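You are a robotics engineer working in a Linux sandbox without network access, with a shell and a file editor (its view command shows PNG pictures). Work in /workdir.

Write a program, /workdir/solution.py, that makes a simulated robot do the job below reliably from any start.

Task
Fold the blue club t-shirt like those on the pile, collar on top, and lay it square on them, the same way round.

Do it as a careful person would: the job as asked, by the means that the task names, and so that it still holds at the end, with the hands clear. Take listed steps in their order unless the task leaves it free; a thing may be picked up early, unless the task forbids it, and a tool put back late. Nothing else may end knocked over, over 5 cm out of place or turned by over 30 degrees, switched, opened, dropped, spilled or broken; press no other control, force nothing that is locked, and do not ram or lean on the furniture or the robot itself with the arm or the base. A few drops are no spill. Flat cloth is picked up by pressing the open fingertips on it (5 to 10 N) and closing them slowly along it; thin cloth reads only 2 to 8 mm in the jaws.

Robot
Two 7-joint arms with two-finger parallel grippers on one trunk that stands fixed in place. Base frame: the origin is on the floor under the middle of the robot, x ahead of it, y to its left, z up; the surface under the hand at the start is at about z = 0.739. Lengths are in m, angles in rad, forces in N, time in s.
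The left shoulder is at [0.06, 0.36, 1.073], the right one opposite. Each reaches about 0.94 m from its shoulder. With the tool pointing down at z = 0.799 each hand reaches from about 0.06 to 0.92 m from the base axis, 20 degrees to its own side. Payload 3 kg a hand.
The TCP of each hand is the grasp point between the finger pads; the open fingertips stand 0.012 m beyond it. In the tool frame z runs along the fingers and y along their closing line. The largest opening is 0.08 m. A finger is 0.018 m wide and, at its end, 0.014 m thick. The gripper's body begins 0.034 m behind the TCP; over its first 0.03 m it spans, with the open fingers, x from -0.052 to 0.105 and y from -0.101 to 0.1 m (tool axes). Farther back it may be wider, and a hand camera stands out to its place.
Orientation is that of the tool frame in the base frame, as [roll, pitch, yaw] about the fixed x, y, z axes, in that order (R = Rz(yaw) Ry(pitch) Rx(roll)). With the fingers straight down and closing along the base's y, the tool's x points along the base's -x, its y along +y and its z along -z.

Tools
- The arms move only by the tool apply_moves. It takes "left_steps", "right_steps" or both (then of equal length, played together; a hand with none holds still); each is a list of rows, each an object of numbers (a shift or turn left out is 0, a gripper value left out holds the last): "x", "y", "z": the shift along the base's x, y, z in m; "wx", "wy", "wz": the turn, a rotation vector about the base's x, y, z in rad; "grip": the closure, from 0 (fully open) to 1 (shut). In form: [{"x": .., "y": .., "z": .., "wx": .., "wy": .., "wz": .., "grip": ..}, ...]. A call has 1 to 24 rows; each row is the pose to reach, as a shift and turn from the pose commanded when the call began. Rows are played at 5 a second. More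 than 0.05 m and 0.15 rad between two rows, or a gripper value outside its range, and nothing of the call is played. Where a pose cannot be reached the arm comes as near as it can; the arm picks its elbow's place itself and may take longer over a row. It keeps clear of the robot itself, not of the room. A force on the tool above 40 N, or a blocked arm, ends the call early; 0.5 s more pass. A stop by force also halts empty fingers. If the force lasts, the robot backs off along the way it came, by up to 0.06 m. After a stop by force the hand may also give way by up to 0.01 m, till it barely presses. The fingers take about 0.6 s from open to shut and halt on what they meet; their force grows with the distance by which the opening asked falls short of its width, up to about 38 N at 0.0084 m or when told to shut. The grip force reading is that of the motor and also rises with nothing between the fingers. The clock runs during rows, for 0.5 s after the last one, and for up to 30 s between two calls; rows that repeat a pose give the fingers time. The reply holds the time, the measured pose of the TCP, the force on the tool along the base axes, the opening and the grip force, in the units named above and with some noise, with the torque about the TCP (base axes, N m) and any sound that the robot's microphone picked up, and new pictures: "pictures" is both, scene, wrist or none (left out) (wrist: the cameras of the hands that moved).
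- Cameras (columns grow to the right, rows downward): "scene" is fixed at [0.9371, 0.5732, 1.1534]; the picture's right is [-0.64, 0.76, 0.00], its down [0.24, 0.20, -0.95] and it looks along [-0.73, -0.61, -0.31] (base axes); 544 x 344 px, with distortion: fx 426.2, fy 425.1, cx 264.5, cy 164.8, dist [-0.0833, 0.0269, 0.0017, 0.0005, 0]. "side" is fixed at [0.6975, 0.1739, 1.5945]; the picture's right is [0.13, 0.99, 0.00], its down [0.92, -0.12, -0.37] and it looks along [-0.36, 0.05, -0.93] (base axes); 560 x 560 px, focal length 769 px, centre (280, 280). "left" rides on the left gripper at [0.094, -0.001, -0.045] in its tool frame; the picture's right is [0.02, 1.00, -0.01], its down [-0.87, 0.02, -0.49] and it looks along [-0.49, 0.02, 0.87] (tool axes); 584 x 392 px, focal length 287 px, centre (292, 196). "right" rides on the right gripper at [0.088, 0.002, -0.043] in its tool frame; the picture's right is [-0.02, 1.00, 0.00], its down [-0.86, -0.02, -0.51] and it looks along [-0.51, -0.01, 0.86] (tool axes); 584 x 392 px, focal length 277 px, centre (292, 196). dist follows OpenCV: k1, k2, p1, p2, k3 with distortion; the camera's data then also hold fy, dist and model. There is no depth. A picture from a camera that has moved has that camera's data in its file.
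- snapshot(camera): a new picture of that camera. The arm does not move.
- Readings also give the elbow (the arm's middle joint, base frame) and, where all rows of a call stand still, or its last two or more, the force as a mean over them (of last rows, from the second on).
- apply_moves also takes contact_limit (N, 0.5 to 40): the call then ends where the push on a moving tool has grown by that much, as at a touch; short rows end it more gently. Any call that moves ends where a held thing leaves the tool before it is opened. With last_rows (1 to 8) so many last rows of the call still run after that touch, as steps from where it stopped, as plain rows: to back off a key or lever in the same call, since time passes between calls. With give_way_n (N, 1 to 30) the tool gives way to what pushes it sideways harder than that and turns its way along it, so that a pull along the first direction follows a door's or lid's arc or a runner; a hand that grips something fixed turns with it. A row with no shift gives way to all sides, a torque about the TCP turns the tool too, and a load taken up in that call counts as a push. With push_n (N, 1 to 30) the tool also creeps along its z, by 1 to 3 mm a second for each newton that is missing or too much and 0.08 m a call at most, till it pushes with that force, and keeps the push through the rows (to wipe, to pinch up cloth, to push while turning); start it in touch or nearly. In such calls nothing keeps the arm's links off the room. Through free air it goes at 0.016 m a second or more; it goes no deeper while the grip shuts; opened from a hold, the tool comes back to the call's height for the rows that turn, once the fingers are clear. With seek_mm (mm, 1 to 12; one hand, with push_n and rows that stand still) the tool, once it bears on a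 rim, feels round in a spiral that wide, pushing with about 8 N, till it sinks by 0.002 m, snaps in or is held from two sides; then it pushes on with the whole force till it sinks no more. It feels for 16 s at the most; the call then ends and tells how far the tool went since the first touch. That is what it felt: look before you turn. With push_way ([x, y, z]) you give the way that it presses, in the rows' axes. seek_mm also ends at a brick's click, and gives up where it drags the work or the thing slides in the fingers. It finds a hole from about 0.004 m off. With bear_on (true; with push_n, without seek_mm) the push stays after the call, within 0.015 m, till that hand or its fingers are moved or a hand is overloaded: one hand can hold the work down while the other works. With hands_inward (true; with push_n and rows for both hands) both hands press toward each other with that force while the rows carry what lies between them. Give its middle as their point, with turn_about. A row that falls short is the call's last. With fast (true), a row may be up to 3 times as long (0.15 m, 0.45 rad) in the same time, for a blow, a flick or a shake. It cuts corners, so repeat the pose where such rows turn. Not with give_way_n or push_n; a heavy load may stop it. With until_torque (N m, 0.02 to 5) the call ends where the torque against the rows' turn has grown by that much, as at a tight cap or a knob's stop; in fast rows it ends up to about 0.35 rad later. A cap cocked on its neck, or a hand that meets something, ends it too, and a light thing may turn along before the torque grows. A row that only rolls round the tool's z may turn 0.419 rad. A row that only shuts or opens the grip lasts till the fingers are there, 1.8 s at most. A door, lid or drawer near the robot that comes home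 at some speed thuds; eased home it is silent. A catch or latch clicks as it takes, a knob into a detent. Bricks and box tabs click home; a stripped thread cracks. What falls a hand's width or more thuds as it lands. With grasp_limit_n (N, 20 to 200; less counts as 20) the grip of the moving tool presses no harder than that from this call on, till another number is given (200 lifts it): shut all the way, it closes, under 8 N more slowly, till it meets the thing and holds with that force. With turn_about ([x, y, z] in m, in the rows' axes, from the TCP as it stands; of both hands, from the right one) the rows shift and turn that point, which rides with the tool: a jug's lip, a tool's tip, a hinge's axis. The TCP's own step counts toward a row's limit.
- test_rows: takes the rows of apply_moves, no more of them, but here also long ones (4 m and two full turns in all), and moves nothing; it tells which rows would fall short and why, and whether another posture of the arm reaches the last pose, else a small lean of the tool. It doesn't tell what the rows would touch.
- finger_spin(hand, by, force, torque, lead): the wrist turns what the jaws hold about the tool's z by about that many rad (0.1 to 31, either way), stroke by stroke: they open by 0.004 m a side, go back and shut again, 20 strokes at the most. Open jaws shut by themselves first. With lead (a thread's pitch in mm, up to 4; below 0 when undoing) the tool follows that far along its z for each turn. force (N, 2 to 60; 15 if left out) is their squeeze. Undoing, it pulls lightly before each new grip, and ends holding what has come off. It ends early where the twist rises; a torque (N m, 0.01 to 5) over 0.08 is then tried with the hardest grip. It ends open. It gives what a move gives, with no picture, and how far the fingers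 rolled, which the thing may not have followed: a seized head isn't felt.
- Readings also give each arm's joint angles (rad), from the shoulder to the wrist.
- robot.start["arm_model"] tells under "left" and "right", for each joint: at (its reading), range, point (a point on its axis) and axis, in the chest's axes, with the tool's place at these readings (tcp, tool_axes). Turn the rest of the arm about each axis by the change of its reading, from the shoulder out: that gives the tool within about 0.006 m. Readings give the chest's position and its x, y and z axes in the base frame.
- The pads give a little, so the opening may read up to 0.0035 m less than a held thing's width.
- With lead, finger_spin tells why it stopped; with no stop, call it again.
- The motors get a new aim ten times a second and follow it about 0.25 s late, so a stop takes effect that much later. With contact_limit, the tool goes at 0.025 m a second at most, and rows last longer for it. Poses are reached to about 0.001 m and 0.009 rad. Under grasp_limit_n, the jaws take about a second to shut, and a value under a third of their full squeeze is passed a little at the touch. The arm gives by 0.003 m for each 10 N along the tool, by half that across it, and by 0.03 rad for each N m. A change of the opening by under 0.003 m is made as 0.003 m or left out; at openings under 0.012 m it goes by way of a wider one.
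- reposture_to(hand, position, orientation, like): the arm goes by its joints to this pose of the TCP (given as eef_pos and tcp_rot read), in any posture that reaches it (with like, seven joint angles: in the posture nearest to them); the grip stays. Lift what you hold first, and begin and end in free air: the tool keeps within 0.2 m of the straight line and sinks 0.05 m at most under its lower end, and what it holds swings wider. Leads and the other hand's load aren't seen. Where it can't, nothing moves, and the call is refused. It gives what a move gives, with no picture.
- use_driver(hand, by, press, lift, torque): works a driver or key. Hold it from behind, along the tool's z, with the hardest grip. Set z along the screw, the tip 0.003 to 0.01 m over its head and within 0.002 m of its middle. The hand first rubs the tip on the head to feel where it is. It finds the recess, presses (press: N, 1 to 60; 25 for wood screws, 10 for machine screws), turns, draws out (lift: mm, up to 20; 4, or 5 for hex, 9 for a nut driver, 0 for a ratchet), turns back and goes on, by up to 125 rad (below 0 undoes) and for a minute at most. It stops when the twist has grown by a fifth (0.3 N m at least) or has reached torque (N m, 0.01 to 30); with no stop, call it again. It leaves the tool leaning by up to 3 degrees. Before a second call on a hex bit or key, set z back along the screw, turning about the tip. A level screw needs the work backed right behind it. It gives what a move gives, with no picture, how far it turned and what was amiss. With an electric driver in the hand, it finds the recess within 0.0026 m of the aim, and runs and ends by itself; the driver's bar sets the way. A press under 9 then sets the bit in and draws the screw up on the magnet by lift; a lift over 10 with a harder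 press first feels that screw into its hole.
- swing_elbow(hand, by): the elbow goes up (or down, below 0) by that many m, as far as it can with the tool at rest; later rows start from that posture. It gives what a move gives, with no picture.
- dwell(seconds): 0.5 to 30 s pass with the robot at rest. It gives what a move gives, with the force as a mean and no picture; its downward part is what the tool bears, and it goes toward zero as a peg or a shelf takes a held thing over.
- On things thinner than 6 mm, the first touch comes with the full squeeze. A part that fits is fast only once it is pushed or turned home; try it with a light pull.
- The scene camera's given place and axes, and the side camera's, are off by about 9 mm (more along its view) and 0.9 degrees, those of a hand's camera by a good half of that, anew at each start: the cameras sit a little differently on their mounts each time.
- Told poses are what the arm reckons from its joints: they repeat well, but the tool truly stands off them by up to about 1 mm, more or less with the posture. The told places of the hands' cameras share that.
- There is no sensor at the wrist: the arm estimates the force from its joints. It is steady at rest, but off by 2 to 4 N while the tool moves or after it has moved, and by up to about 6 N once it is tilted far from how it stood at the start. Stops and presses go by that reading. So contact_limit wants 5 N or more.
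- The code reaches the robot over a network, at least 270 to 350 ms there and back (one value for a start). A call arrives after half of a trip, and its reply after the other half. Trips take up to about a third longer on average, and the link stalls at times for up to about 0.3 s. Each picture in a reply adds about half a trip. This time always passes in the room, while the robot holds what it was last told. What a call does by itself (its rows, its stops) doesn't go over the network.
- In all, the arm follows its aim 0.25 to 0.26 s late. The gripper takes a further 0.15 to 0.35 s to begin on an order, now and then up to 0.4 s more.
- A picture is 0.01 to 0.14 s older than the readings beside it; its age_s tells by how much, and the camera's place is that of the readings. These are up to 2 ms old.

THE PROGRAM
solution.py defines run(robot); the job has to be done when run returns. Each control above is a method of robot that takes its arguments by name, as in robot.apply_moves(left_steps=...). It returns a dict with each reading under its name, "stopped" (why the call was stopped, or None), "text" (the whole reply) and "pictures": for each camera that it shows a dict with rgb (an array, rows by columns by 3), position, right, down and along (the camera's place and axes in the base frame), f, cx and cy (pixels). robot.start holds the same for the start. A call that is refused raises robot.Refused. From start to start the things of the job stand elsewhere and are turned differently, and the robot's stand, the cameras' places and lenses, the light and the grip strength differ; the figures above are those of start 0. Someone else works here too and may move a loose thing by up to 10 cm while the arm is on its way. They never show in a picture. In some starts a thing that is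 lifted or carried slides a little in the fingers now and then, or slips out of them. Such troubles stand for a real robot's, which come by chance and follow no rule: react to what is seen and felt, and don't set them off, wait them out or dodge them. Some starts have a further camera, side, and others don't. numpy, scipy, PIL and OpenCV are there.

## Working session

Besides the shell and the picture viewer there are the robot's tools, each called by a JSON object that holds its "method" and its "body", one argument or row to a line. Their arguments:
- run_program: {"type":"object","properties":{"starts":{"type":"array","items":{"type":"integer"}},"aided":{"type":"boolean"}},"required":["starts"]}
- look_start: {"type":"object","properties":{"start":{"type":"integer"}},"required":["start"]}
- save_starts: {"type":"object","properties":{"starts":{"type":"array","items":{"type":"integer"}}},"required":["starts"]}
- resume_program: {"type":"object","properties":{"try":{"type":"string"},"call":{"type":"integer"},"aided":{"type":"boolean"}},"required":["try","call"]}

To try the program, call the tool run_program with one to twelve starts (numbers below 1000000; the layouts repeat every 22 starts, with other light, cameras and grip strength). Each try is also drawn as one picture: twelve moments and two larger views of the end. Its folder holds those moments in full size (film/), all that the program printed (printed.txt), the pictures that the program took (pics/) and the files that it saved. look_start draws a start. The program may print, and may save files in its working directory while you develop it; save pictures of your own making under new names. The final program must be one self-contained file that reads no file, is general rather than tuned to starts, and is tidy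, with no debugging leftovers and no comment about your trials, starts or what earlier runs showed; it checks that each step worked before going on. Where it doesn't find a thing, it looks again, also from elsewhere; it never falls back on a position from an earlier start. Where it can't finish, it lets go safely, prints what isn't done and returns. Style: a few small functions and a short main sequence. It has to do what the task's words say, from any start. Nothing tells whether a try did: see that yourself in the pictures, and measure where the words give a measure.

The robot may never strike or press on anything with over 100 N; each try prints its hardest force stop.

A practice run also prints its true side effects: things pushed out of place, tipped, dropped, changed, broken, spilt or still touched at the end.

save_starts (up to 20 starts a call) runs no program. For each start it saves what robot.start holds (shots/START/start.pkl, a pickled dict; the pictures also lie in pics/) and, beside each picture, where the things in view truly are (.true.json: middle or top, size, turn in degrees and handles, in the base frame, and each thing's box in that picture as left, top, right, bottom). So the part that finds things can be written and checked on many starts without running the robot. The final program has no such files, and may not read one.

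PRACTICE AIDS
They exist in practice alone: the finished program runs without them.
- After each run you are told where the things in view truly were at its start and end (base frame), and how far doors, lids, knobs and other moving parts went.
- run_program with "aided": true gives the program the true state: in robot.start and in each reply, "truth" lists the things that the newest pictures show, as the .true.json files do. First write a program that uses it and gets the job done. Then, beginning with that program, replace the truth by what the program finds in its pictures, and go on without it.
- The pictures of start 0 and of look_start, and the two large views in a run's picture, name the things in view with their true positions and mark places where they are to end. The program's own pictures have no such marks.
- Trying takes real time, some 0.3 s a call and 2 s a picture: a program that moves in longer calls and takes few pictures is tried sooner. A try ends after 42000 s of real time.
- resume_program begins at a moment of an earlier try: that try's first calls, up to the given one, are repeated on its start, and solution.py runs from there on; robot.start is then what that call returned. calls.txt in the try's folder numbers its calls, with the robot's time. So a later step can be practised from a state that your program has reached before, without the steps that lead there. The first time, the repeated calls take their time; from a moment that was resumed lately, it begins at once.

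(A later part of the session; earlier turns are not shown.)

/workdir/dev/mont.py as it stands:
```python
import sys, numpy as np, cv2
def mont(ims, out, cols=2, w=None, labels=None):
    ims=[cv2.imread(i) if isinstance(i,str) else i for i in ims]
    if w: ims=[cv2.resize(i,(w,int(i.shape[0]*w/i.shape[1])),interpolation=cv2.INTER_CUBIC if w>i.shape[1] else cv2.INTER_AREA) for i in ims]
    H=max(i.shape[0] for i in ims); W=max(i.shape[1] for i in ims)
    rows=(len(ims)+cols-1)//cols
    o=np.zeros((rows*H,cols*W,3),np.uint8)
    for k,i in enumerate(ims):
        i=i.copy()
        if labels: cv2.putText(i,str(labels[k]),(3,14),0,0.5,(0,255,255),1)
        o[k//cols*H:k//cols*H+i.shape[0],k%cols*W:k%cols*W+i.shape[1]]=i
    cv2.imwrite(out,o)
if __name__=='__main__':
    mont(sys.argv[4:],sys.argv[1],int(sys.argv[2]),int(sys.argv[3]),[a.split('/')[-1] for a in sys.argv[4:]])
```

View /workdir/v/m.png

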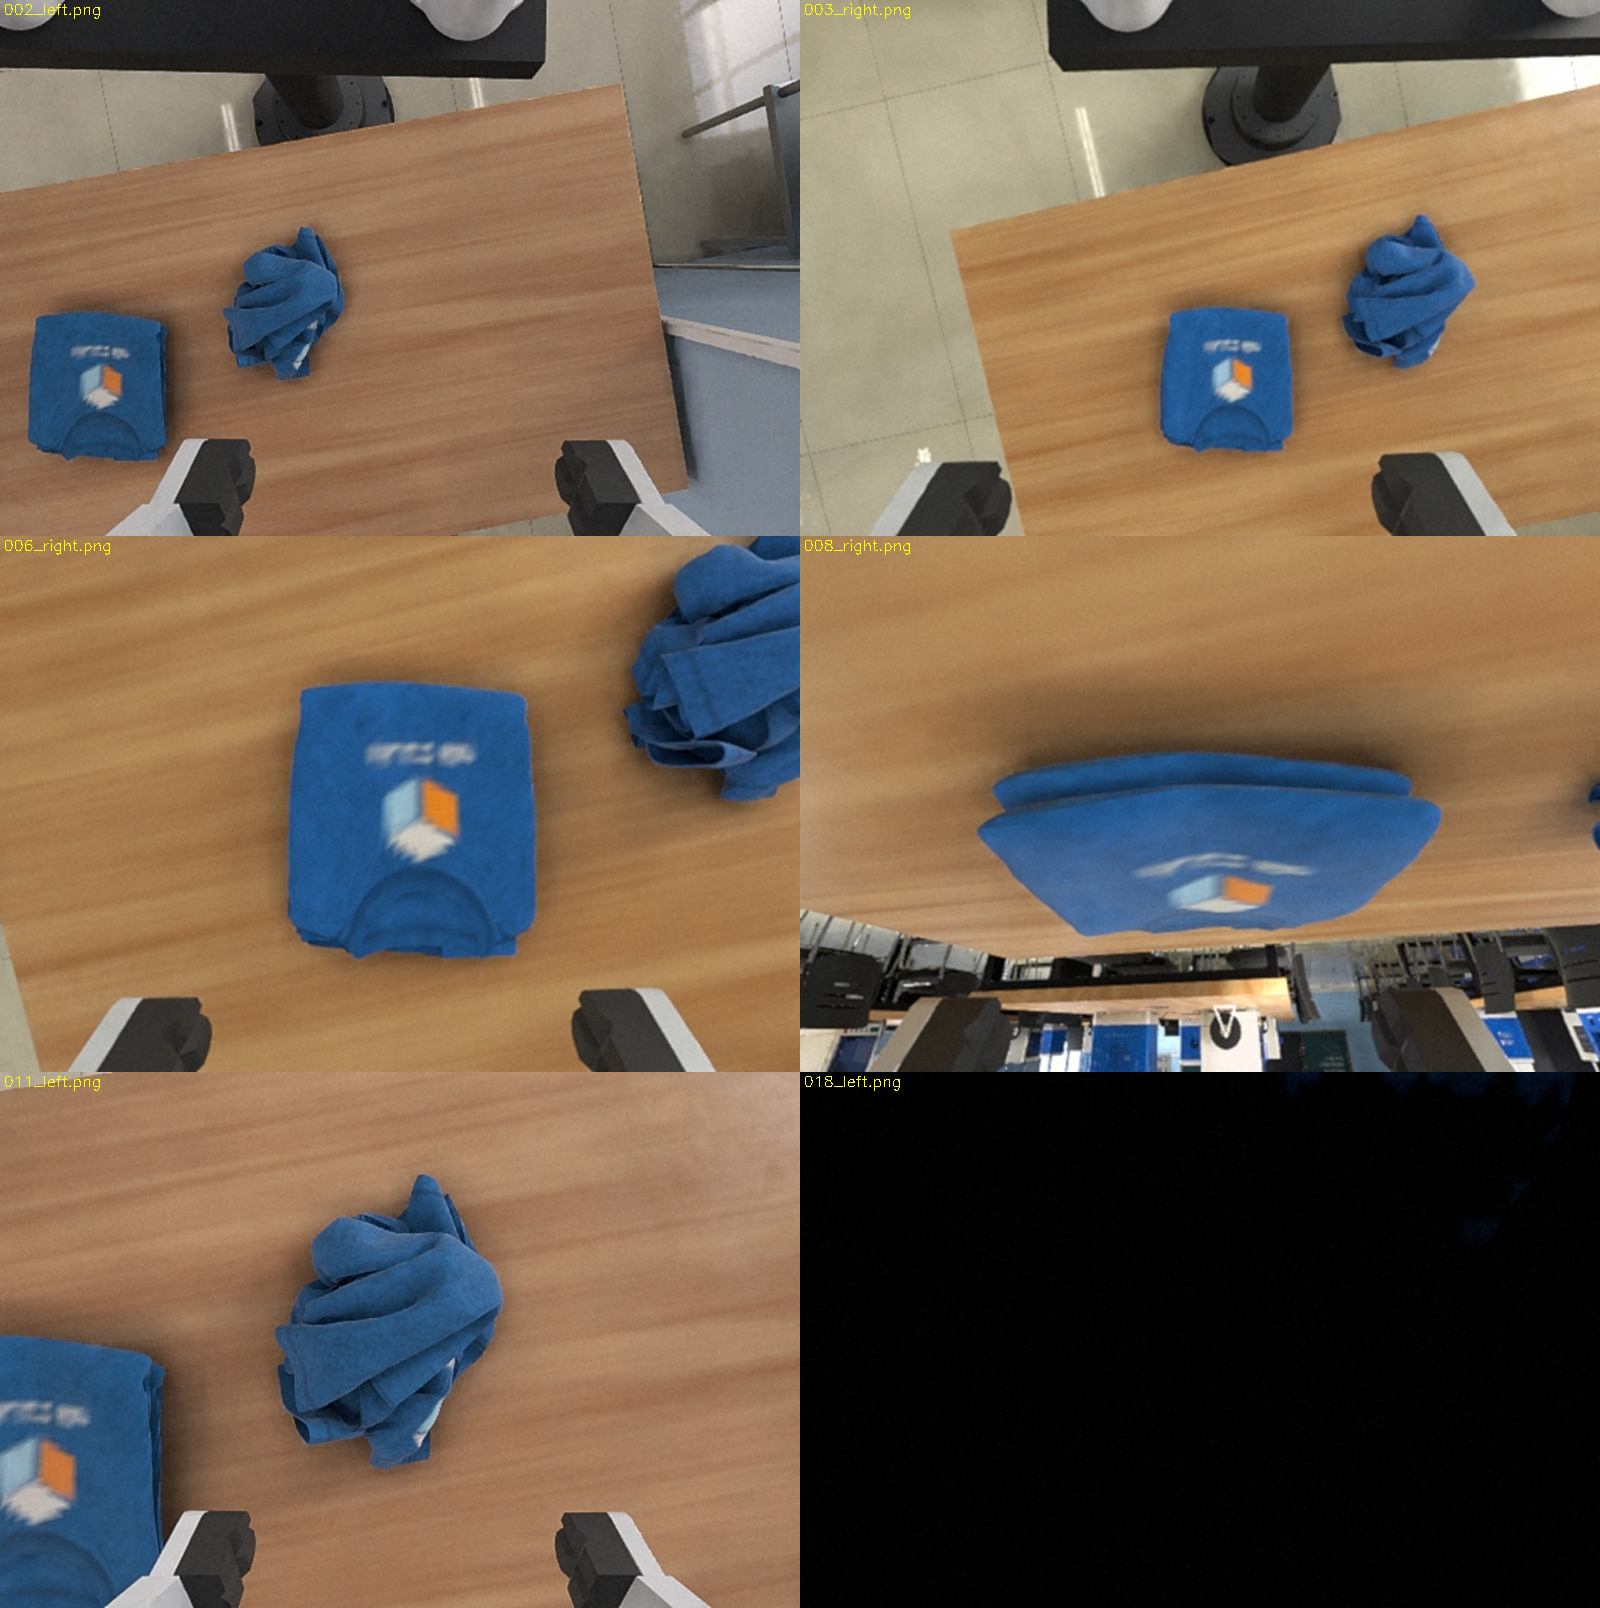

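{"method": "run_program", "body": {
  "starts": [1,4,5,8,9,10,11,14,18,19,21,24],
  "aided": true
}}

```text
start 1: the program ran to its end; ended at 5 s after 3 calls; force stops 0; side effects: none; picture: runs/004_start1/film.png
truly, at the start (base frame, m): blue club t-shirt middle [0.552, -0.111, 0.766], its own corners (two of the hem, then the upper outer ends) [[0.493, -0.056, 0.738], [0.528, -0.131, 0.741], [0.501, -0.181, 0.737], [0.545, -0.006, 0.737]], the middle of its top edge [0.627, -0.179, 0.746], 18% lying open; folded club t-shirt middle [0.468, -0.538, 0.767], turned -86.0 degrees; folded club t-shirt middle [0.482, -0.539, 0.747], turned -88.0 degrees
truly, at the end (base frame, m): blue club t-shirt middle [0.552, -0.111, 0.766], its own corners (two of the hem, then the upper outer ends) [[0.493, -0.056, 0.738], [0.528, -0.131, 0.741], [0.501, -0.181, 0.737], [0.545, -0.006, 0.737]], the middle of its top edge [0.627, -0.179, 0.746], 18% lying open
2310 2313 3.5 [0.5772 0.2662 1.3398]

start 4: the program ran to its end; ended at 4 s after 3 calls; force stops 0; side effects: none; picture: runs/004_start4/film.png
truly, at the start (base frame, m): blue club t-shirt middle [0.557, 0.055, 0.762], its own corners (two of the hem, then the upper outer ends) [[0.478, 0.07, 0.734], [0.548, 0.026, 0.737], [0.551, -0.031, 0.733], [0.495, 0.14, 0.733]], the middle of its top edge [0.657, 0.038, 0.742], 18% lying open; folded club t-shirt middle [0.412, -0.363, 0.763], turned -88.0 degrees; folded club t-shirt middle [0.426, -0.364, 0.743], turned -91.0 degrees
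truly, at the end (base frame, m): blue club t-shirt middle [0.557, 0.055, 0.762], its own corners (two of the hem, then the upper outer ends) [[0.478, 0.07, 0.734], [0.548, 0.026, 0.737], [0.551, -0.031, 0.733], [0.495, 0.14, 0.733]], the middle of its top edge [0.657, 0.038, 0.742], 18% lying open
2311 2314 2.6 [0.577  0.2687 1.3409]

start 5: the program ran to its end; ended at 4 s after 3 calls; force stops 0; side effects: none; picture: runs/004_start5/film.png
truly, at the start (base frame, m): blue club t-shirt middle [0.829, 0.027, 0.77], its own corners (two of the hem, then the upper outer ends) [[0.901, -0.009, 0.741], [0.845, 0.053, 0.744], [0.857, 0.108, 0.741], [0.865, -0.072, 0.741]], the middle of its top edge [0.737, 0.07, 0.749], 18% lying open; folded club t-shirt middle [0.854, 0.348, 0.771], turned 94.0 degrees; folded club t-shirt middle [0.841, 0.352, 0.75], turned 92.0 degrees
truly, at the end (base frame, m): blue club t-shirt middle [0.829, 0.027, 0.77], its own corners (two of the hem, then the upper outer ends) [[0.901, -0.009, 0.741], [0.845, 0.053, 0.744], [0.857, 0.108, 0.741], [0.865, -0.072, 0.741]], the middle of its top edge [0.737, 0.07, 0.749], 18% lying open
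2308 2311 2.6 [0.5799 0.2694 1.3378]

start 8: the program ran to its end; ended at 4 s after 3 calls; force stops 0; side effects: none; picture: runs/004_start8/film.png
truly, at the start (base frame, m): blue club t-shirt middle [0.552, 0.139, 0.761], its own corners (two of the hem, then the upper outer ends) [[0.473, 0.156, 0.732], [0.542, 0.11, 0.735], [0.544, 0.053, 0.732], [0.492, 0.226, 0.732]], the middle of its top edge [0.652, 0.119, 0.74], 18% lying open; folded club t-shirt middle [0.587, -0.272, 0.762], turned -105.0 degrees; folded club t-shirt middle [0.593, -0.277, 0.741], turned -108.0 degrees
truly, at the end (base frame, m): blue club t-shirt middle [0.552, 0.139, 0.761], its own corners (two of the hem, then the upper outer ends) [[0.473, 0.156, 0.732], [0.542, 0.11, 0.735], [0.544, 0.053, 0.732], [0.492, 0.226, 0.732]], the middle of its top edge [0.652, 0.119, 0.74], 18% lying open
2326 2329 2.9 [0.5758 0.2711 1.342 ]

start 9: the program ran to its end; ended at 4 s after 3 calls; force stops 0; side effects: none; picture: runs/004_start9/film.png
truly, at the start (base frame, m): blue club t-shirt middle [0.497, 0.12, 0.763], its own corners (two of the hem, then the upper outer ends) [[0.436, 0.172, 0.735], [0.475, 0.099, 0.738], [0.45, 0.048, 0.734], [0.485, 0.224, 0.734]], the middle of its top edge [0.576, 0.055, 0.742], 18% lying open; folded club t-shirt middle [0.615, -0.188, 0.764], turned -101.0 degrees; folded club t-shirt middle [0.623, -0.204, 0.743], turned -104.0 degrees
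truly, at the end (base frame, m): blue club t-shirt middle [0.497, 0.12, 0.763], its own corners (two of the hem, then the upper outer ends) [[0.436, 0.172, 0.735], [0.475, 0.099, 0.738], [0.45, 0.048, 0.734], [0.485, 0.224, 0.734]], the middle of its top edge [0.576, 0.055, 0.742], 18% lying open
2324 2327 2.9 [0.5772 0.2727 1.341 ]

start 10: the program ran to its end; ended at 4 s after 3 calls; force stops 0; side effects: none; picture: runs/004_start10/film.png
truly, at the start (base frame, m): blue club t-shirt middle [0.679, 0.089, 0.773], its own corners (two of the hem, then the upper outer ends) [[0.608, 0.127, 0.744], [0.661, 0.064, 0.747], [0.647, 0.009, 0.744], [0.647, 0.189, 0.744]], the middle of its top edge [0.769, 0.041, 0.752], 18% lying open; folded club t-shirt middle [0.757, -0.456, 0.774], turned -55.0 degrees; folded club t-shirt middle [0.77, -0.456, 0.753], turned -58.0 degrees
truly, at the end (base frame, m): blue club t-shirt middle [0.679, 0.089, 0.773], its own corners (two of the hem, then the upper outer ends) [[0.608, 0.127, 0.744], [0.661, 0.064, 0.747], [0.647, 0.009, 0.744], [0.647, 0.189, 0.744]], the middle of its top edge [0.769, 0.041, 0.752], 18% lying open
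2324 2327 3.3 [0.5781 0.2713 1.3398]

start 11: the program ran to its end; ended at 4 s after 3 calls; force stops 0; side effects: none; picture: runs/004_start11/film.png
truly, at the start (base frame, m): blue club t-shirt middle [0.856, -0.018, 0.772], its own corners (two of the hem, then the upper outer ends) [[0.793, 0.031, 0.744], [0.834, -0.04, 0.747], [0.811, -0.092, 0.743], [0.841, 0.086, 0.743]], the middle of its top edge [0.937, -0.08, 0.752], 18% lying open; folded club t-shirt middle [0.676, -0.295, 0.773], turned -80.0 degrees; folded club t-shirt middle [0.688, -0.298, 0.753], turned -82.0 degrees
truly, at the end (base frame, m): blue club t-shirt middle [0.856, -0.018, 0.772], its own corners (two of the hem, then the upper outer ends) [[0.793, 0.031, 0.744], [0.834, -0.04, 0.747], [0.811, -0.092, 0.743], [0.841, 0.086, 0.743]], the middle of its top edge [0.937, -0.08, 0.752], 18% lying open
2310 2313 2.7 [0.5797 0.271  1.3385]

start 14: the program ran to its end; ended at 4 s after 3 calls; force stops 0; side effects: none; picture: runs/004_start14/film.png
truly, at the start (base frame, m): blue club t-shirt middle [0.551, 0.092, 0.76], its own corners (two of the hem, then the upper outer ends) [[0.473, 0.112, 0.732], [0.54, 0.063, 0.735], [0.539, 0.006, 0.731], [0.496, 0.181, 0.731]], the middle of its top edge [0.65, 0.067, 0.74], 18% lying open; folded club t-shirt middle [0.623, -0.19, 0.761], turned -42.0 degrees; folded club t-shirt middle [0.635, -0.188, 0.741], turned -45.0 degrees
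truly, at the end (base frame, m): blue club t-shirt middle [0.551, 0.092, 0.76], its own corners (two of the hem, then the upper outer ends) [[0.473, 0.112, 0.732], [0.54, 0.063, 0.735], [0.539, 0.006, 0.731], [0.496, 0.181, 0.731]], the middle of its top edge [0.65, 0.067, 0.74], 18% lying open
2311 2314 2.8 [0.5772 0.2715 1.3408]

start 18: the program ran to its end; ended at 4 s after 3 calls; force stops 0; side effects: none; picture: runs/004_start18/film.png
truly, at the start (base frame, m): blue club t-shirt middle [0.561, -0.061, 0.774], its own corners (two of the hem, then the upper outer ends) [[0.481, -0.069, 0.745], [0.56, -0.092, 0.748], [0.579, -0.145, 0.745], [0.477, 0.003, 0.745]], the middle of its top edge [0.662, -0.049, 0.753], 18% lying open; folded club t-shirt middle [0.505, -0.353, 0.775], turned -78.0 degrees; folded club t-shirt middle [0.519, -0.352, 0.754], turned -80.0 degrees
truly, at the end (base frame, m): blue club t-shirt middle [0.561, -0.061, 0.774], its own corners (two of the hem, then the upper outer ends) [[0.481, -0.069, 0.745], [0.56, -0.092, 0.748], [0.579, -0.145, 0.745], [0.477, 0.003, 0.745]], the middle of its top edge [0.662, -0.049, 0.753], 18% lying open
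2311 2314 2.5 [0.5847 0.2655 1.3345]

start 19: the program ran to its end; ended at 4 s after 3 calls; force stops 0; side effects: none; picture: runs/004_start19/film.png
truly, at the start (base frame, m): blue club t-shirt middle [0.81, -0.019, 0.779], its own corners (two of the hem, then the upper outer ends) [[0.758, 0.041, 0.751], [0.785, -0.037, 0.754], [0.752, -0.083, 0.75], [0.814, 0.086, 0.75]], the middle of its top edge [0.878, -0.095, 0.759], 18% lying open; folded club t-shirt middle [0.735, -0.458, 0.78], turned -100.0 degrees; folded club t-shirt middle [0.745, -0.466, 0.76], turned -103.0 degrees
truly, at the end (base frame, m): blue club t-shirt middle [0.81, -0.019, 0.779], its own corners (two of the hem, then the upper outer ends) [[0.758, 0.041, 0.751], [0.785, -0.037, 0.754], [0.752, -0.083, 0.75], [0.814, 0.086, 0.75]], the middle of its top edge [0.878, -0.095, 0.759], 18% lying open
2320 2323 2.6 [0.5827 0.2698 1.3373]

start 21: the program ran to its end; ended at 4 s after 3 calls; force stops 0; side effects: none; picture: runs/004_start21/film.png
truly, at the start (base frame, m): blue club t-shirt middle [0.823, -0.007, 0.762], its own corners (two of the hem, then the upper outer ends) [[0.902, -0.022, 0.734], [0.832, 0.022, 0.737], [0.829, 0.079, 0.733], [0.884, -0.092, 0.733]], the middle of its top edge [0.722, 0.011, 0.741], 18% lying open; folded club t-shirt middle [0.714, 0.4, 0.763], turned 113.0 degrees; folded club t-shirt middle [0.701, 0.396, 0.742], turned 110.0 degrees
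truly, at the end (base frame, m): blue club t-shirt middle [0.823, -0.007, 0.762], its own corners (two of the hem, then the upper outer ends) [[0.902, -0.022, 0.734], [0.832, 0.022, 0.737], [0.829, 0.079, 0.733], [0.884, -0.092, 0.733]], the middle of its top edge [0.722, 0.011, 0.741], 18% lying open
2325 2328 2.8 [0.5834 0.2668 1.3351]

start 24: the program ran to its end; ended at 4 s after 3 calls; force stops 0; side effects: none; picture: runs/004_start24/film.png
truly, at the start (base frame, m): blue club t-shirt middle [0.73, 0.012, 0.774], its own corners (two of the hem, then the upper outer ends) [[0.81, 0.004, 0.745], [0.737, 0.042, 0.748], [0.728, 0.098, 0.745], [0.8, -0.067, 0.745]], the middle of its top edge [0.629, 0.019, 0.753], 17% lying open; folded club t-shirt middle [0.682, 0.404, 0.775], turned 78.0 degrees; folded club t-shirt middle [0.674, 0.412, 0.754], turned 75.0 degrees
truly, at the end (base frame, m): blue club t-shirt middle [0.73, 0.012, 0.774], its own corners (two of the hem, then the upper outer ends) [[0.81, 0.004, 0.745], [0.737, 0.042, 0.748], [0.728, 0.098, 0.745], [0.8, -0.067, 0.745]], the middle of its top edge [0.629, 0.019, 0.753], 17% lying open
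2326 2329 2.6 [0.577  0.2676 1.3403]
```

```bash
cd /workdir; ls runs
```

```text
003_start0
004_start1
004_start10
004_start11
004_start14
004_start18
004_start19
004_start21
004_start24
004_start4
004_start5
004_start8
004_start9
```

```bash
cd /workdir; uname -m; cat > dev/ortho.py <<'E'
import numpy as np, cv2, pickle, glob, sys
sys.path.insert(0,'/workdir/dev')
from mont import mont
def project(p, P):
    d=P-p['position']; z=d@p['along']; z=np.where(z>1e-3,z,np.nan)
    return (d@p['right'])/z*p['f']+p['cx'], (d@p['down'])/z*p['f']+p['cy']
def ortho(p,z,res=0.004,x0=1.3,x1=0.0,y0=1.0,y1=-1.0):
    xs=np.arange(x0,x1,-res); ys=np.arange(y0,y1,-res)
    X,Y=np.meshgrid(xs,ys,indexing='ij')
    u,v=project(p,np.stack([X,Y,np.full_like(X,z)],-1))
    return cv2.remap(p['rgb'][...,::-1].copy(),np.nan_to_num(u,nan=-9).astype('f4'),np.nan_to_num(v,nan=-9).astype('f4'),cv2.INTER_LINEAR)
if __name__=='__main__':
    ims=[];lab=[]
    for d in sorted(glob.glob('runs/004_*'),key=lambda s:int(s.split('start')[1])):
        l=pickle.load(open(d+'/snap000_left.pkl','rb'))[0]; r=pickle.load(open(d+'/snap001_right.pkl','rb'))[0]
        a=ortho(l,0.738); b=ortho(r,0.738); a[:,250:]=b[:,250:]
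        for s in (0.36,-0.36): cv2.circle(a,(int((1-s)/0.004),int(1.24/0.004)),200,(0,0,255),1)
        for x in (0.3,0.5): cv2.line(a,(0,int((1.3-x)/0.004)),(500,int((1.3-x)/0.004)),(0,255,0),1)
        ims.append(a); lab.append(d[9:])
    mont(ims,'v/m.png',3,None,lab)
E
python3 dev/ortho.py
```

```text
x86_64
```

View /workdir/v/m.png

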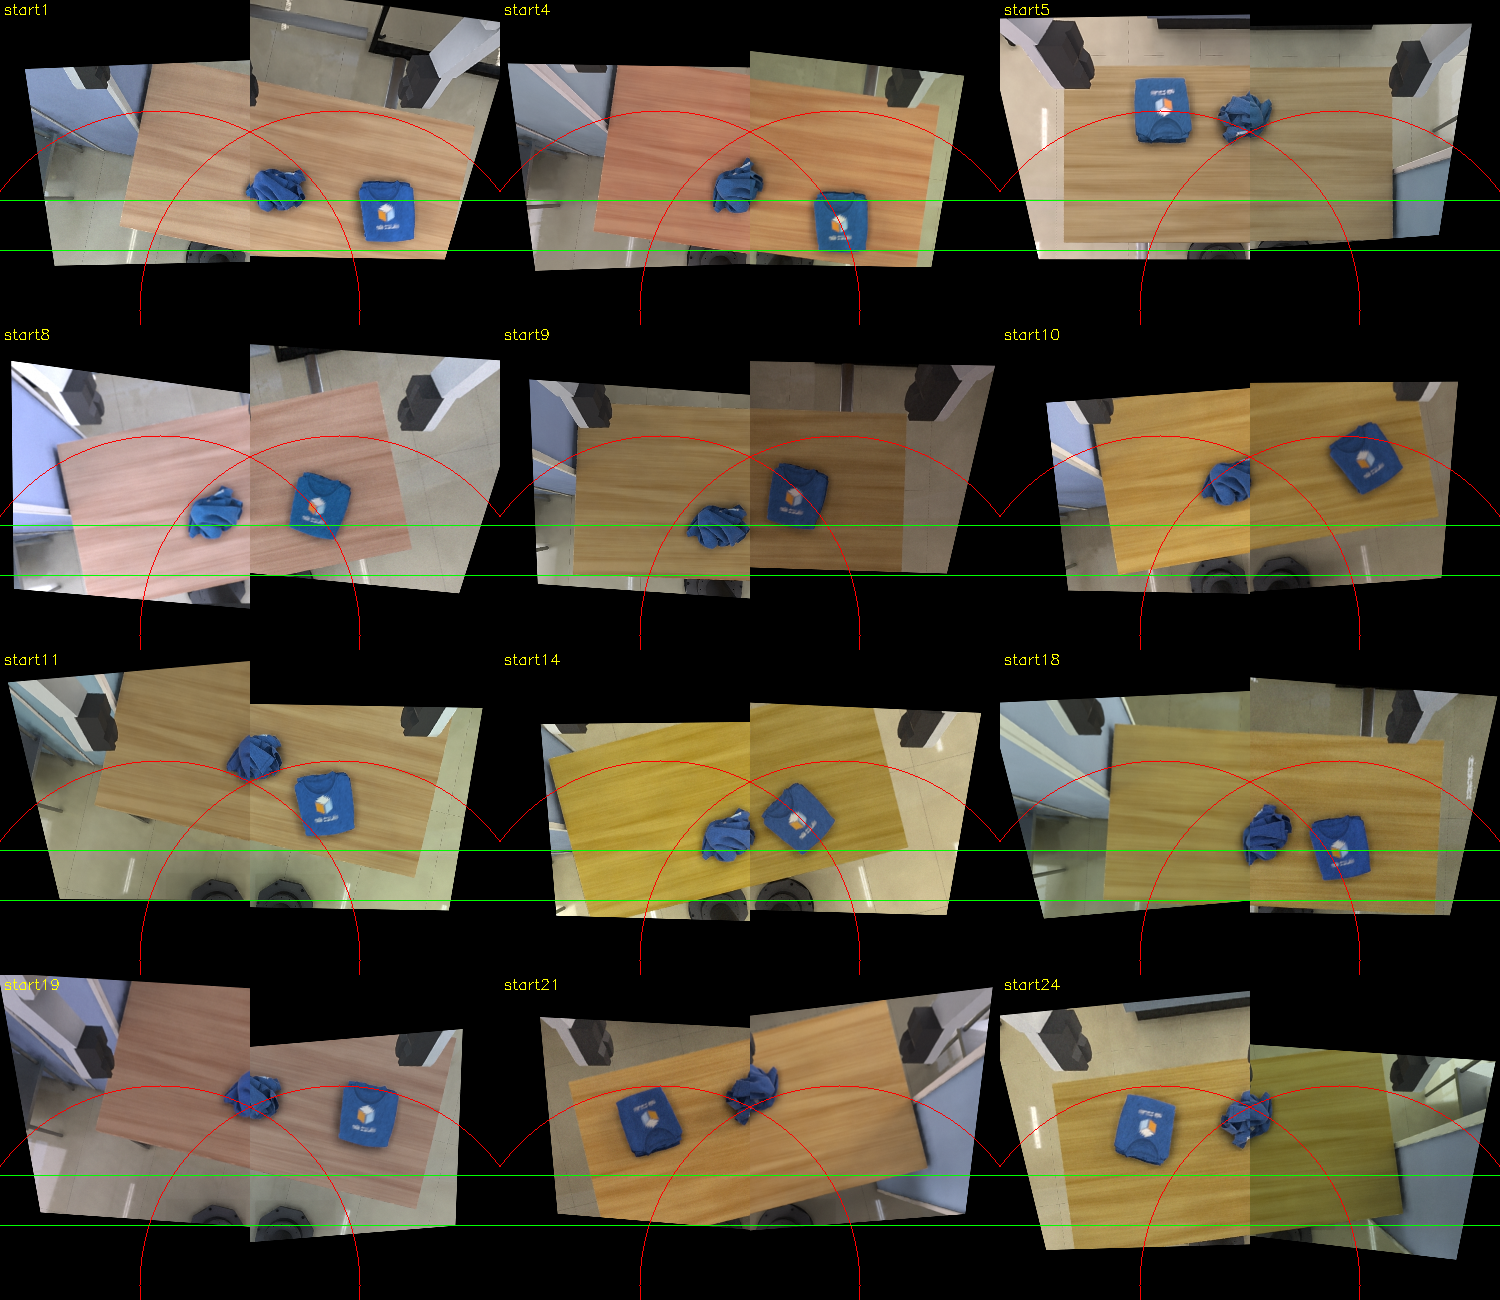

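```bash
cd /workdir; cat > dev/base1.py <<'E'
import time, pickle
import numpy as np, cv2
from scipy import ndimage
from scipy.spatial.transform import Rotation as Rot

DOWN = np.diag([-1.0, 1.0, -1.0])
HANDS=('left','right')
SH={'left':np.array([0.06,0.36,1.073]),'right':np.array([0.06,-0.36,1.073])}
RES=0.002
GX,GY=np.meshgrid(np.arange(0.1,1.3,RES),np.arange(-0.9,0.9,RES),indexing='ij')
LOG=open('log.txt','w')
def say(*a):
    print(*a,file=LOG,flush=True)
def tool(yaw=0.0, pitch=0.0, roll=0.0):
    return Rot.from_euler('xyz', [roll, pitch, yaw]).as_matrix() @ DOWN
def stretch(h,p,R):
    d=np.array(p)-SH[h]; a=d@R[:,2]
    return np.hypot(a-0.207,np.linalg.norm(d-a*R[:,2])-0.088)
def lean(h,p,yaw,pitch=0.0):
    for t in np.arange(0,1.3,0.05):
        for s in (-1,1):
            R=tool(yaw,pitch+s*t)
            if stretch(h,p,R)<0.70: return R
    return tool(yaw,pitch)
def ortho(p,z):
    d=np.stack([GX,GY,np.full_like(GX,z)],-1)-p['position']; w=np.maximum(d@p['along'],1e-3)
    u=(d@p['right'])/w*p['f']+p['cx']; v=(d@p['down'])/w*p['f']+p['cy']
    return cv2.remap(p['rgb'],u.astype('f4'),v.astype('f4'),cv2.INTER_LINEAR)
def blue(im):
    f=im.astype(float); return (f[...,2]-f[...,0])/(f[...,2]+f[...,0]+10)>0.2

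class Rig:
    def __init__(s, robot):
        s.robot = robot; s.now = robot.start; s.n = 0; s.t0=time.time(); s.truth=None
        s.seen(robot.start)
    def seen(s,r):
        for t in r.get('truth') or []:
            if t['name'].startswith('blue'): s.truth=t
    def pos(s, h): return np.array(s.now[h + '_eef_pos'], float)
    def rot(s, h): return Rot.from_euler('xyz', s.now[h + '_tcp_rot']).as_matrix()
    def call(s, **kw):
        s.now = s.robot.apply_moves(**kw)
        if s.now['stopped']: say('stopped', s.now['stopped'])
        return s.now
    def go(s, speed=0.24, **kw):
        """each hand: list of (pos, R, grip) waypoints"""
        ways = {h: kw.pop(h) for h in HANDS if h in kw}
        ways = {h:(w if isinstance(w,list) else [w]) for h,w in ways.items()}
        fast=speed>0.245; turn=0.35 if fast else 0.14
        if fast: kw['fast']=True
        path={h:[(s.pos(h),s.rot(h),None)] for h in ways}
        for k in range(len(next(iter(ways.values())))):
            d={};n=1
            for h,w in ways.items():
                p0,R0,_=path[h][-1]; p,R=w[k][:2]
                dp=np.zeros(3) if p is None else np.array(p)-p0
                v=np.zeros(3) if R is None else Rot.from_matrix(R@R0.T).as_rotvec()
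                d[h]=(p0,R0,dp,v,w[k][2] if len(w[k])>2 else None); n=max(n,int(np.ceil(max(np.linalg.norm(dp)/speed*5,np.linalg.norm(v)/turn))))
            for h,(p0,R0,dp,v,g) in d.items():
                path[h]+=[(p0+dp*i/n,Rot.from_rotvec(v*i/n).as_matrix()@R0,g) for i in range(1,n+1)]
        N=len(path[h])
        for a in range(0,N-1,24):
            rows={}
            for h,pt in path.items():
                rows[h+'_steps']=[]
                for p,R,g in pt[a+1:a+25]:
                    r=dict(zip(('x','y','z','wx','wy','wz'),map(float,np.r_[p-pt[a][0],Rot.from_matrix(R@pt[a][1].T).as_rotvec()])))
                    if g is not None: r['grip']=g
                    rows[h+'_steps'].append(r)
            r=s.call(**rows,**kw)
            if r['stopped']: break
        for h in path:
            e=np.linalg.norm(path[h][-1][0]-s.pos(h))
            if e>0.01 and not r['stopped']: say('short',h,round(e,3),[l for l in r['text'].split('\n') if ':' not in l[:45] or 'row' in l])
        return r
    def snap(s, cam, tag=''):
        r = s.robot.snapshot(camera=cam)
        p = r['pictures'][cam]
        s.seen(r)
        pickle.dump((p, r.get('truth'), {k:v for k,v in s.now.items() if k!='pictures'}), open(f'snap{s.n:03d}_{cam}_{tag}.pkl', 'wb')); s.n += 1
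        if s.truth: say('   truth',tag,s.truth['own_corners'],s.truth['neck'],s.truth['lies_open'],s.truth['top_z'])
        return p
    def log(s, tag):
        n = s.now
        say(tag, 't', n['t'], 'wall', round(time.time()-s.t0), *[(h[0], np.round(n[h+'_eef_pos'],3).tolist(), n[h+'_force'], n[h+'_width'], n[h+'_grasp_force']) for h in ('left','right')])
E
cat > dev/e3.py <<'E'
def run(robot):
    g = Rig(robot)
    T=robot.start['truth']; piles=[t for t in T if t['name'].startswith('folded')]
    zt=min(t['foot_top_z'][0] for t in piles)+0.002; pc=piles[0]['centre']
    c=g.truth['centre']
    def cloth(p):
        m=blue(ortho(p,zt+0.008))&(np.hypot(GX-pc[0],GY-pc[1])>0.2)&(abs(GY)<0.55)&(GX<0.95)
        l,n=ndimage.label(m); m=l==1+np.argmax(np.bincount(l.ravel())[1:])
        return np.c_[GX[m],GY[m]]
    def pinch(pts,opening=0.045):
        g.go(speed=0.45,**{h:[([*xy,zt+0.10],lean(h,[*xy,zt+0.01],yaw),1-opening/0.08)]*2 for h,(xy,yaw) in pts.items()})
        g.go(**{h:([*xy,zt+0.028],lean(h,[*xy,zt+0.01],yaw)) for h,(xy,yaw) in pts.items()}); g.log('over')
        g.call(**{h+'_steps':[{}]*4+[dict(grip=1)] for h in pts},push_n=8); g.log('pinched')
    X=0.58
    R=lean('right',[c[0],c[1],zt+0.03],0.5,-0.2)
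    g.go(speed=0.45,right=[([c[0],c[1],zt+0.16],R,0.2)]*2,left=[([X,0.4,zt+0.35],tool(0,0.4))]*2)
    g.go(right=([c[0],c[1],zt+0.055],R)); g.log('in heap')
    g.call(right_steps=[dict(grip=1)]); g.log('heap')
    g.go(right=[([X,0.0,zt+0.55],tool(0.5,-0.3)),([X,0.25,zt+0.55],tool(0.9,-0.9))],left=[([X,0.5,zt+0.35],None)]*2); g.log('lifted'); g.snap('scene','hang1')
    g.go(right=[([X,0.15,zt+0.3],tool(0.9,-0.6)),([X,-0.15,zt+0.06],tool(1.2,-0.5)),([X,-0.2,zt+0.06],tool(1.2,-0.5))]); g.log('laid')
    g.go(speed=0.45,right=[(None,None,0),(None,None),([X,-0.45,zt+0.35],tool(0,0.4))],left=[([X,0.1,zt+0.45],None)]*3)
    P=cloth(g.snap('left','strip1'))
    tip=P[P[:,1]>P[:,1].max()-0.02].mean(0); say('tip',tip)
    pinch({'left':(tip-[0,0.008],0)})
    g.go(left=[([X,0.05,zt+0.62],tool(-0.5,-0.5)),([X,-0.2,zt+0.62],tool(-0.9,-1.0))]); g.log('lifted'); g.snap('scene','hang2')
    g.go(left=[([X,-0.15,zt+0.5],tool(-0.9,-0.8)),([X,0.38,zt+0.06],tool(-1.5,-0.5)),([X,0.45,zt+0.06],tool(-1.5,-0.5))]); g.log('laid')
    g.go(speed=0.45,right=[([X,-0.02,zt+0.45],tool(0,0.4))]*2)
    P=cloth(g.snap('right','strip2'))
    tip=P[P[:,1]<P[:,1].min()+0.02].mean(0); say('tip',tip)
    pinch({'right':(tip+[0,0.008],1.57)})
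    D=np.linalg.norm(g.pos('left')-g.pos('right')); say('D',D)
    def two(x,z,D,yc=0.1,tilt=0.6):
        o={}
        for h,s in (('left',1),('right',-1)):
            p=[x,yc+s*D/2,zt+z]
            for t in np.arange(0,1.2,0.05):
                R=Rot.from_rotvec([0,-t,0]).as_matrix()@tool(-s*1.57,-tilt)
                if stretch(h,p,R)<0.69: break
            o[h]=(p,R)
        return o
    def both(*w,**kw): return g.go(**{h:[a[h] for a in w] for h in HANDS},**kw)
    def release():
        g.call(left_steps=[dict(grip=0.4)],right_steps=[dict(grip=0.4)])
        g.go(**{h:[(g.pos(h)-0.06*g.rot(h)[:,2],None)] for h in HANDS})
        g.go(speed=0.45,left=[([0.62,0.1,zt+0.52],tool(0,0.4),0)]*2,right=[([0.5,-0.3,zt+0.3],tool(0.5,0),0)]*2)
    both(two(X,0.42,D),two(0.78,0.42,D)); g.log('two'); g.snap('scene','hang3')
    both(two(0.76,0.34,D),two(0.48,0.05,D),two(0.44,0.04,D)); g.log('laid')
    release()
    g.snap('left','tri')
    S=sorted(g.truth['own_corners'][2:],key=lambda p:-p[1]); c=np.array(g.truth['centre'][:2])
    S=[np.array(s[:2]) for s in S]; S=[s+0.02*(c-s)/np.linalg.norm(c-s) for s in S]
    pinch({'left':(S[0],-1.0),'right':(S[1],1.0)})
    both(two(X,0.52,0.42)); g.log('two')
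    for D in (0.46,0.48,0.50,0.52,0.54,0.56):
        both(two(X,0.52,D)); g.log('D %.2f'%D)
        if g.now['right_force'][1]-g.now['left_force'][1]>8: break
    g.snap('scene','hang4'); D-=0.015
    both(two(0.85,0.52,D),two(0.83,0.42,D),two(0.48,0.05,D),two(0.42,0.04,D)); g.log('laid')
    release(); g.snap('left','flat')
E
cat dev/base1.py dev/e3.py > solution.py
```

```text
(no output)
```

{"method": "run_program", "body": {
  "starts": [2,3,12,13,15,1],
  "aided": true
}}

```text
start 2: the program ran to its end; ended at 100 s after 42 calls; force stops 0; side effects: none; picture: runs/005_start2/film.png
truly, at the start (base frame, m): blue club t-shirt middle [0.585, -0.031, 0.764], its own corners (two of the hem, then the upper outer ends) [[0.505, -0.024, 0.736], [0.579, -0.061, 0.739], [0.587, -0.117, 0.735], [0.516, 0.048, 0.735]], the middle of its top edge [0.687, -0.039, 0.744], 17% lying open; folded club t-shirt middle [0.633, -0.423, 0.765], turned -102.0 degrees; folded club t-shirt middle [0.641, -0.431, 0.745], turned -105.0 degrees
truly, at the end (base frame, m): blue club t-shirt middle [0.669, 0.343, 0.751], its own corners (two of the hem, then the upper outer ends) [[0.73, 0.336, 0.751], [0.784, 0.273, 0.736], [0.846, 0.377, 0.735], [0.404, 0.373, 0.752]], the middle of its top edge [0.62, 0.378, 0.736], 33% lying open; folded club t-shirt middle [0.633, -0.423, 0.765], turned -102.0 degrees; folded club t-shirt middle [0.641, -0.431, 0.745], turned -105.0 degrees

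start 3: the program ran to its end; ended at 104 s after 37 calls; force stops 0; side effects: none; picture: runs/005_start3/film.png
truly, at the start (base frame, m): blue club t-shirt middle [0.656, -0.022, 0.766], its own corners (two of the hem, then the upper outer ends) [[0.59, 0.024, 0.737], [0.635, -0.045, 0.74], [0.614, -0.098, 0.737], [0.635, 0.08, 0.737]], the middle of its top edge [0.74, -0.08, 0.745], 18% lying open; folded club t-shirt middle [0.563, -0.418, 0.767], turned -85.0 degrees; folded club t-shirt middle [0.577, -0.421, 0.746], turned -88.0 degrees
truly, at the end (base frame, m): blue club t-shirt middle [0.527, 0.071, 0.742], its own corners (two of the hem, then the upper outer ends) [[0.726, 0.286, 0.737], [0.771, -0.05, 0.747], [0.446, -0.134, 0.747], [0.364, 0.21, 0.693]], the middle of its top edge [0.444, -0.03, 0.774], 74% lying open; folded club t-shirt middle [0.563, -0.418, 0.767], turned -85.0 degrees; folded club t-shirt middle [0.577, -0.421, 0.746], turned -88.0 degrees

start 12: the program ran to its end; ended at 100 s after 39 calls; force stops 0; side effects: none; picture: runs/005_start12/film.png
truly, at the start (base frame, m): blue club t-shirt middle [0.644, 0.025, 0.774], its own corners (two of the hem, then the upper outer ends) [[0.583, 0.078, 0.746], [0.621, 0.004, 0.749], [0.594, -0.046, 0.745], [0.634, 0.129, 0.745]], the middle of its top edge [0.721, -0.042, 0.754], 18% lying open; folded club t-shirt middle [0.682, -0.436, 0.775], turned -67.0 degrees; folded club t-shirt middle [0.695, -0.438, 0.755], turned -70.0 degrees
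truly, at the end (base frame, m): blue club t-shirt middle [0.523, 0.08, 0.749], its own corners (two of the hem, then the upper outer ends) [[0.739, 0.256, 0.749], [0.765, -0.068, 0.756], [0.435, -0.158, 0.765], [0.383, 0.324, 0.749]], the middle of its top edge [0.491, 0.077, 0.75], 76% lying open; folded club t-shirt middle [0.682, -0.436, 0.775], turned -67.0 degrees; folded club t-shirt middle [0.695, -0.438, 0.755], turned -70.0 degrees

start 13: the program ran to its end; ended at 98 s after 41 calls; force stops 0; side effects: none; picture: runs/005_start13/film.png
truly, at the start (base frame, m): blue club t-shirt middle [0.581, -0.019, 0.767], its own corners (two of the hem, then the upper outer ends) [[0.501, -0.023, 0.739], [0.579, -0.049, 0.742], [0.596, -0.104, 0.738], [0.501, 0.049, 0.738]], the middle of its top edge [0.683, -0.011, 0.746], 18% lying open; folded club t-shirt middle [0.533, -0.449, 0.768], turned -116.0 degrees; folded club t-shirt middle [0.539, -0.456, 0.747], turned -119.0 degrees
truly, at the end (base frame, m): blue club t-shirt middle [0.515, 0.079, 0.744], its own corners (two of the hem, then the upper outer ends) [[0.74, 0.263, 0.739], [0.733, -0.074, 0.739], [0.412, -0.168, 0.749], [0.415, 0.325, 0.749]], the middle of its top edge [0.484, 0.086, 0.739], 73% lying open; folded club t-shirt middle [0.533, -0.449, 0.768], turned -116.0 degrees; folded club t-shirt middle [0.539, -0.456, 0.747], turned -119.0 degrees

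start 15: the program ran to its end; ended at 90 s after 41 calls; force stops 0; side effects: none; picture: runs/005_start15/film.png
truly, at the start (base frame, m): blue club t-shirt middle [0.572, -0.038, 0.774], its own corners (two of the hem, then the upper outer ends) [[0.492, -0.048, 0.745], [0.572, -0.069, 0.748], [0.593, -0.121, 0.745], [0.486, 0.024, 0.745]], the middle of its top edge [0.672, -0.023, 0.753], 18% lying open; folded club t-shirt middle [0.627, -0.499, 0.775], turned -116.0 degrees; folded club t-shirt middle [0.632, -0.505, 0.754], turned -118.0 degrees
truly, at the end (base frame, m): blue club t-shirt middle [0.716, -0.101, 0.76], its own corners (two of the hem, then the upper outer ends) [[0.762, 0.162, 0.75], [0.724, -0.095, 0.745], [0.74, -0.351, 0.761], [0.688, 0.052, 0.745]], the middle of its top edge [0.702, -0.179, 0.809], 30% lying open; folded club t-shirt middle [0.627, -0.499, 0.775], turned -116.0 degrees; folded club t-shirt middle [0.632, -0.505, 0.754], turned -118.0 degrees

start 1: the program ran to its end; ended at 98 s after 42 calls; force stops 4, the hardest at 242 N; side effects: none; picture: runs/005_start1/film.png
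truly, at the start (base frame, m): blue club t-shirt middle [0.552, -0.111, 0.766], its own corners (two of the hem, then the upper outer ends) [[0.493, -0.056, 0.738], [0.528, -0.131, 0.741], [0.501, -0.181, 0.737], [0.545, -0.006, 0.737]], the middle of its top edge [0.627, -0.179, 0.746], 18% lying open; folded club t-shirt middle [0.468, -0.538, 0.767], turned -86.0 degrees; folded club t-shirt middle [0.482, -0.539, 0.747], turned -88.0 degrees
truly, at the end (base frame, m): blue club t-shirt middle [0.722, -0.141, 0.764], its own corners (two of the hem, then the upper outer ends) [[0.74, -0.148, 0.77], [0.707, -0.129, 0.774], [0.793, -0.201, 0.776], [0.729, -0.214, 0.737]], the middle of its top edge [0.728, -0.149, 0.752], 19% lying open; folded club t-shirt middle [0.468, -0.538, 0.767], turned -86.0 degrees; folded club t-shirt middle [0.482, -0.539, 0.747], turned -88.0 degrees
```

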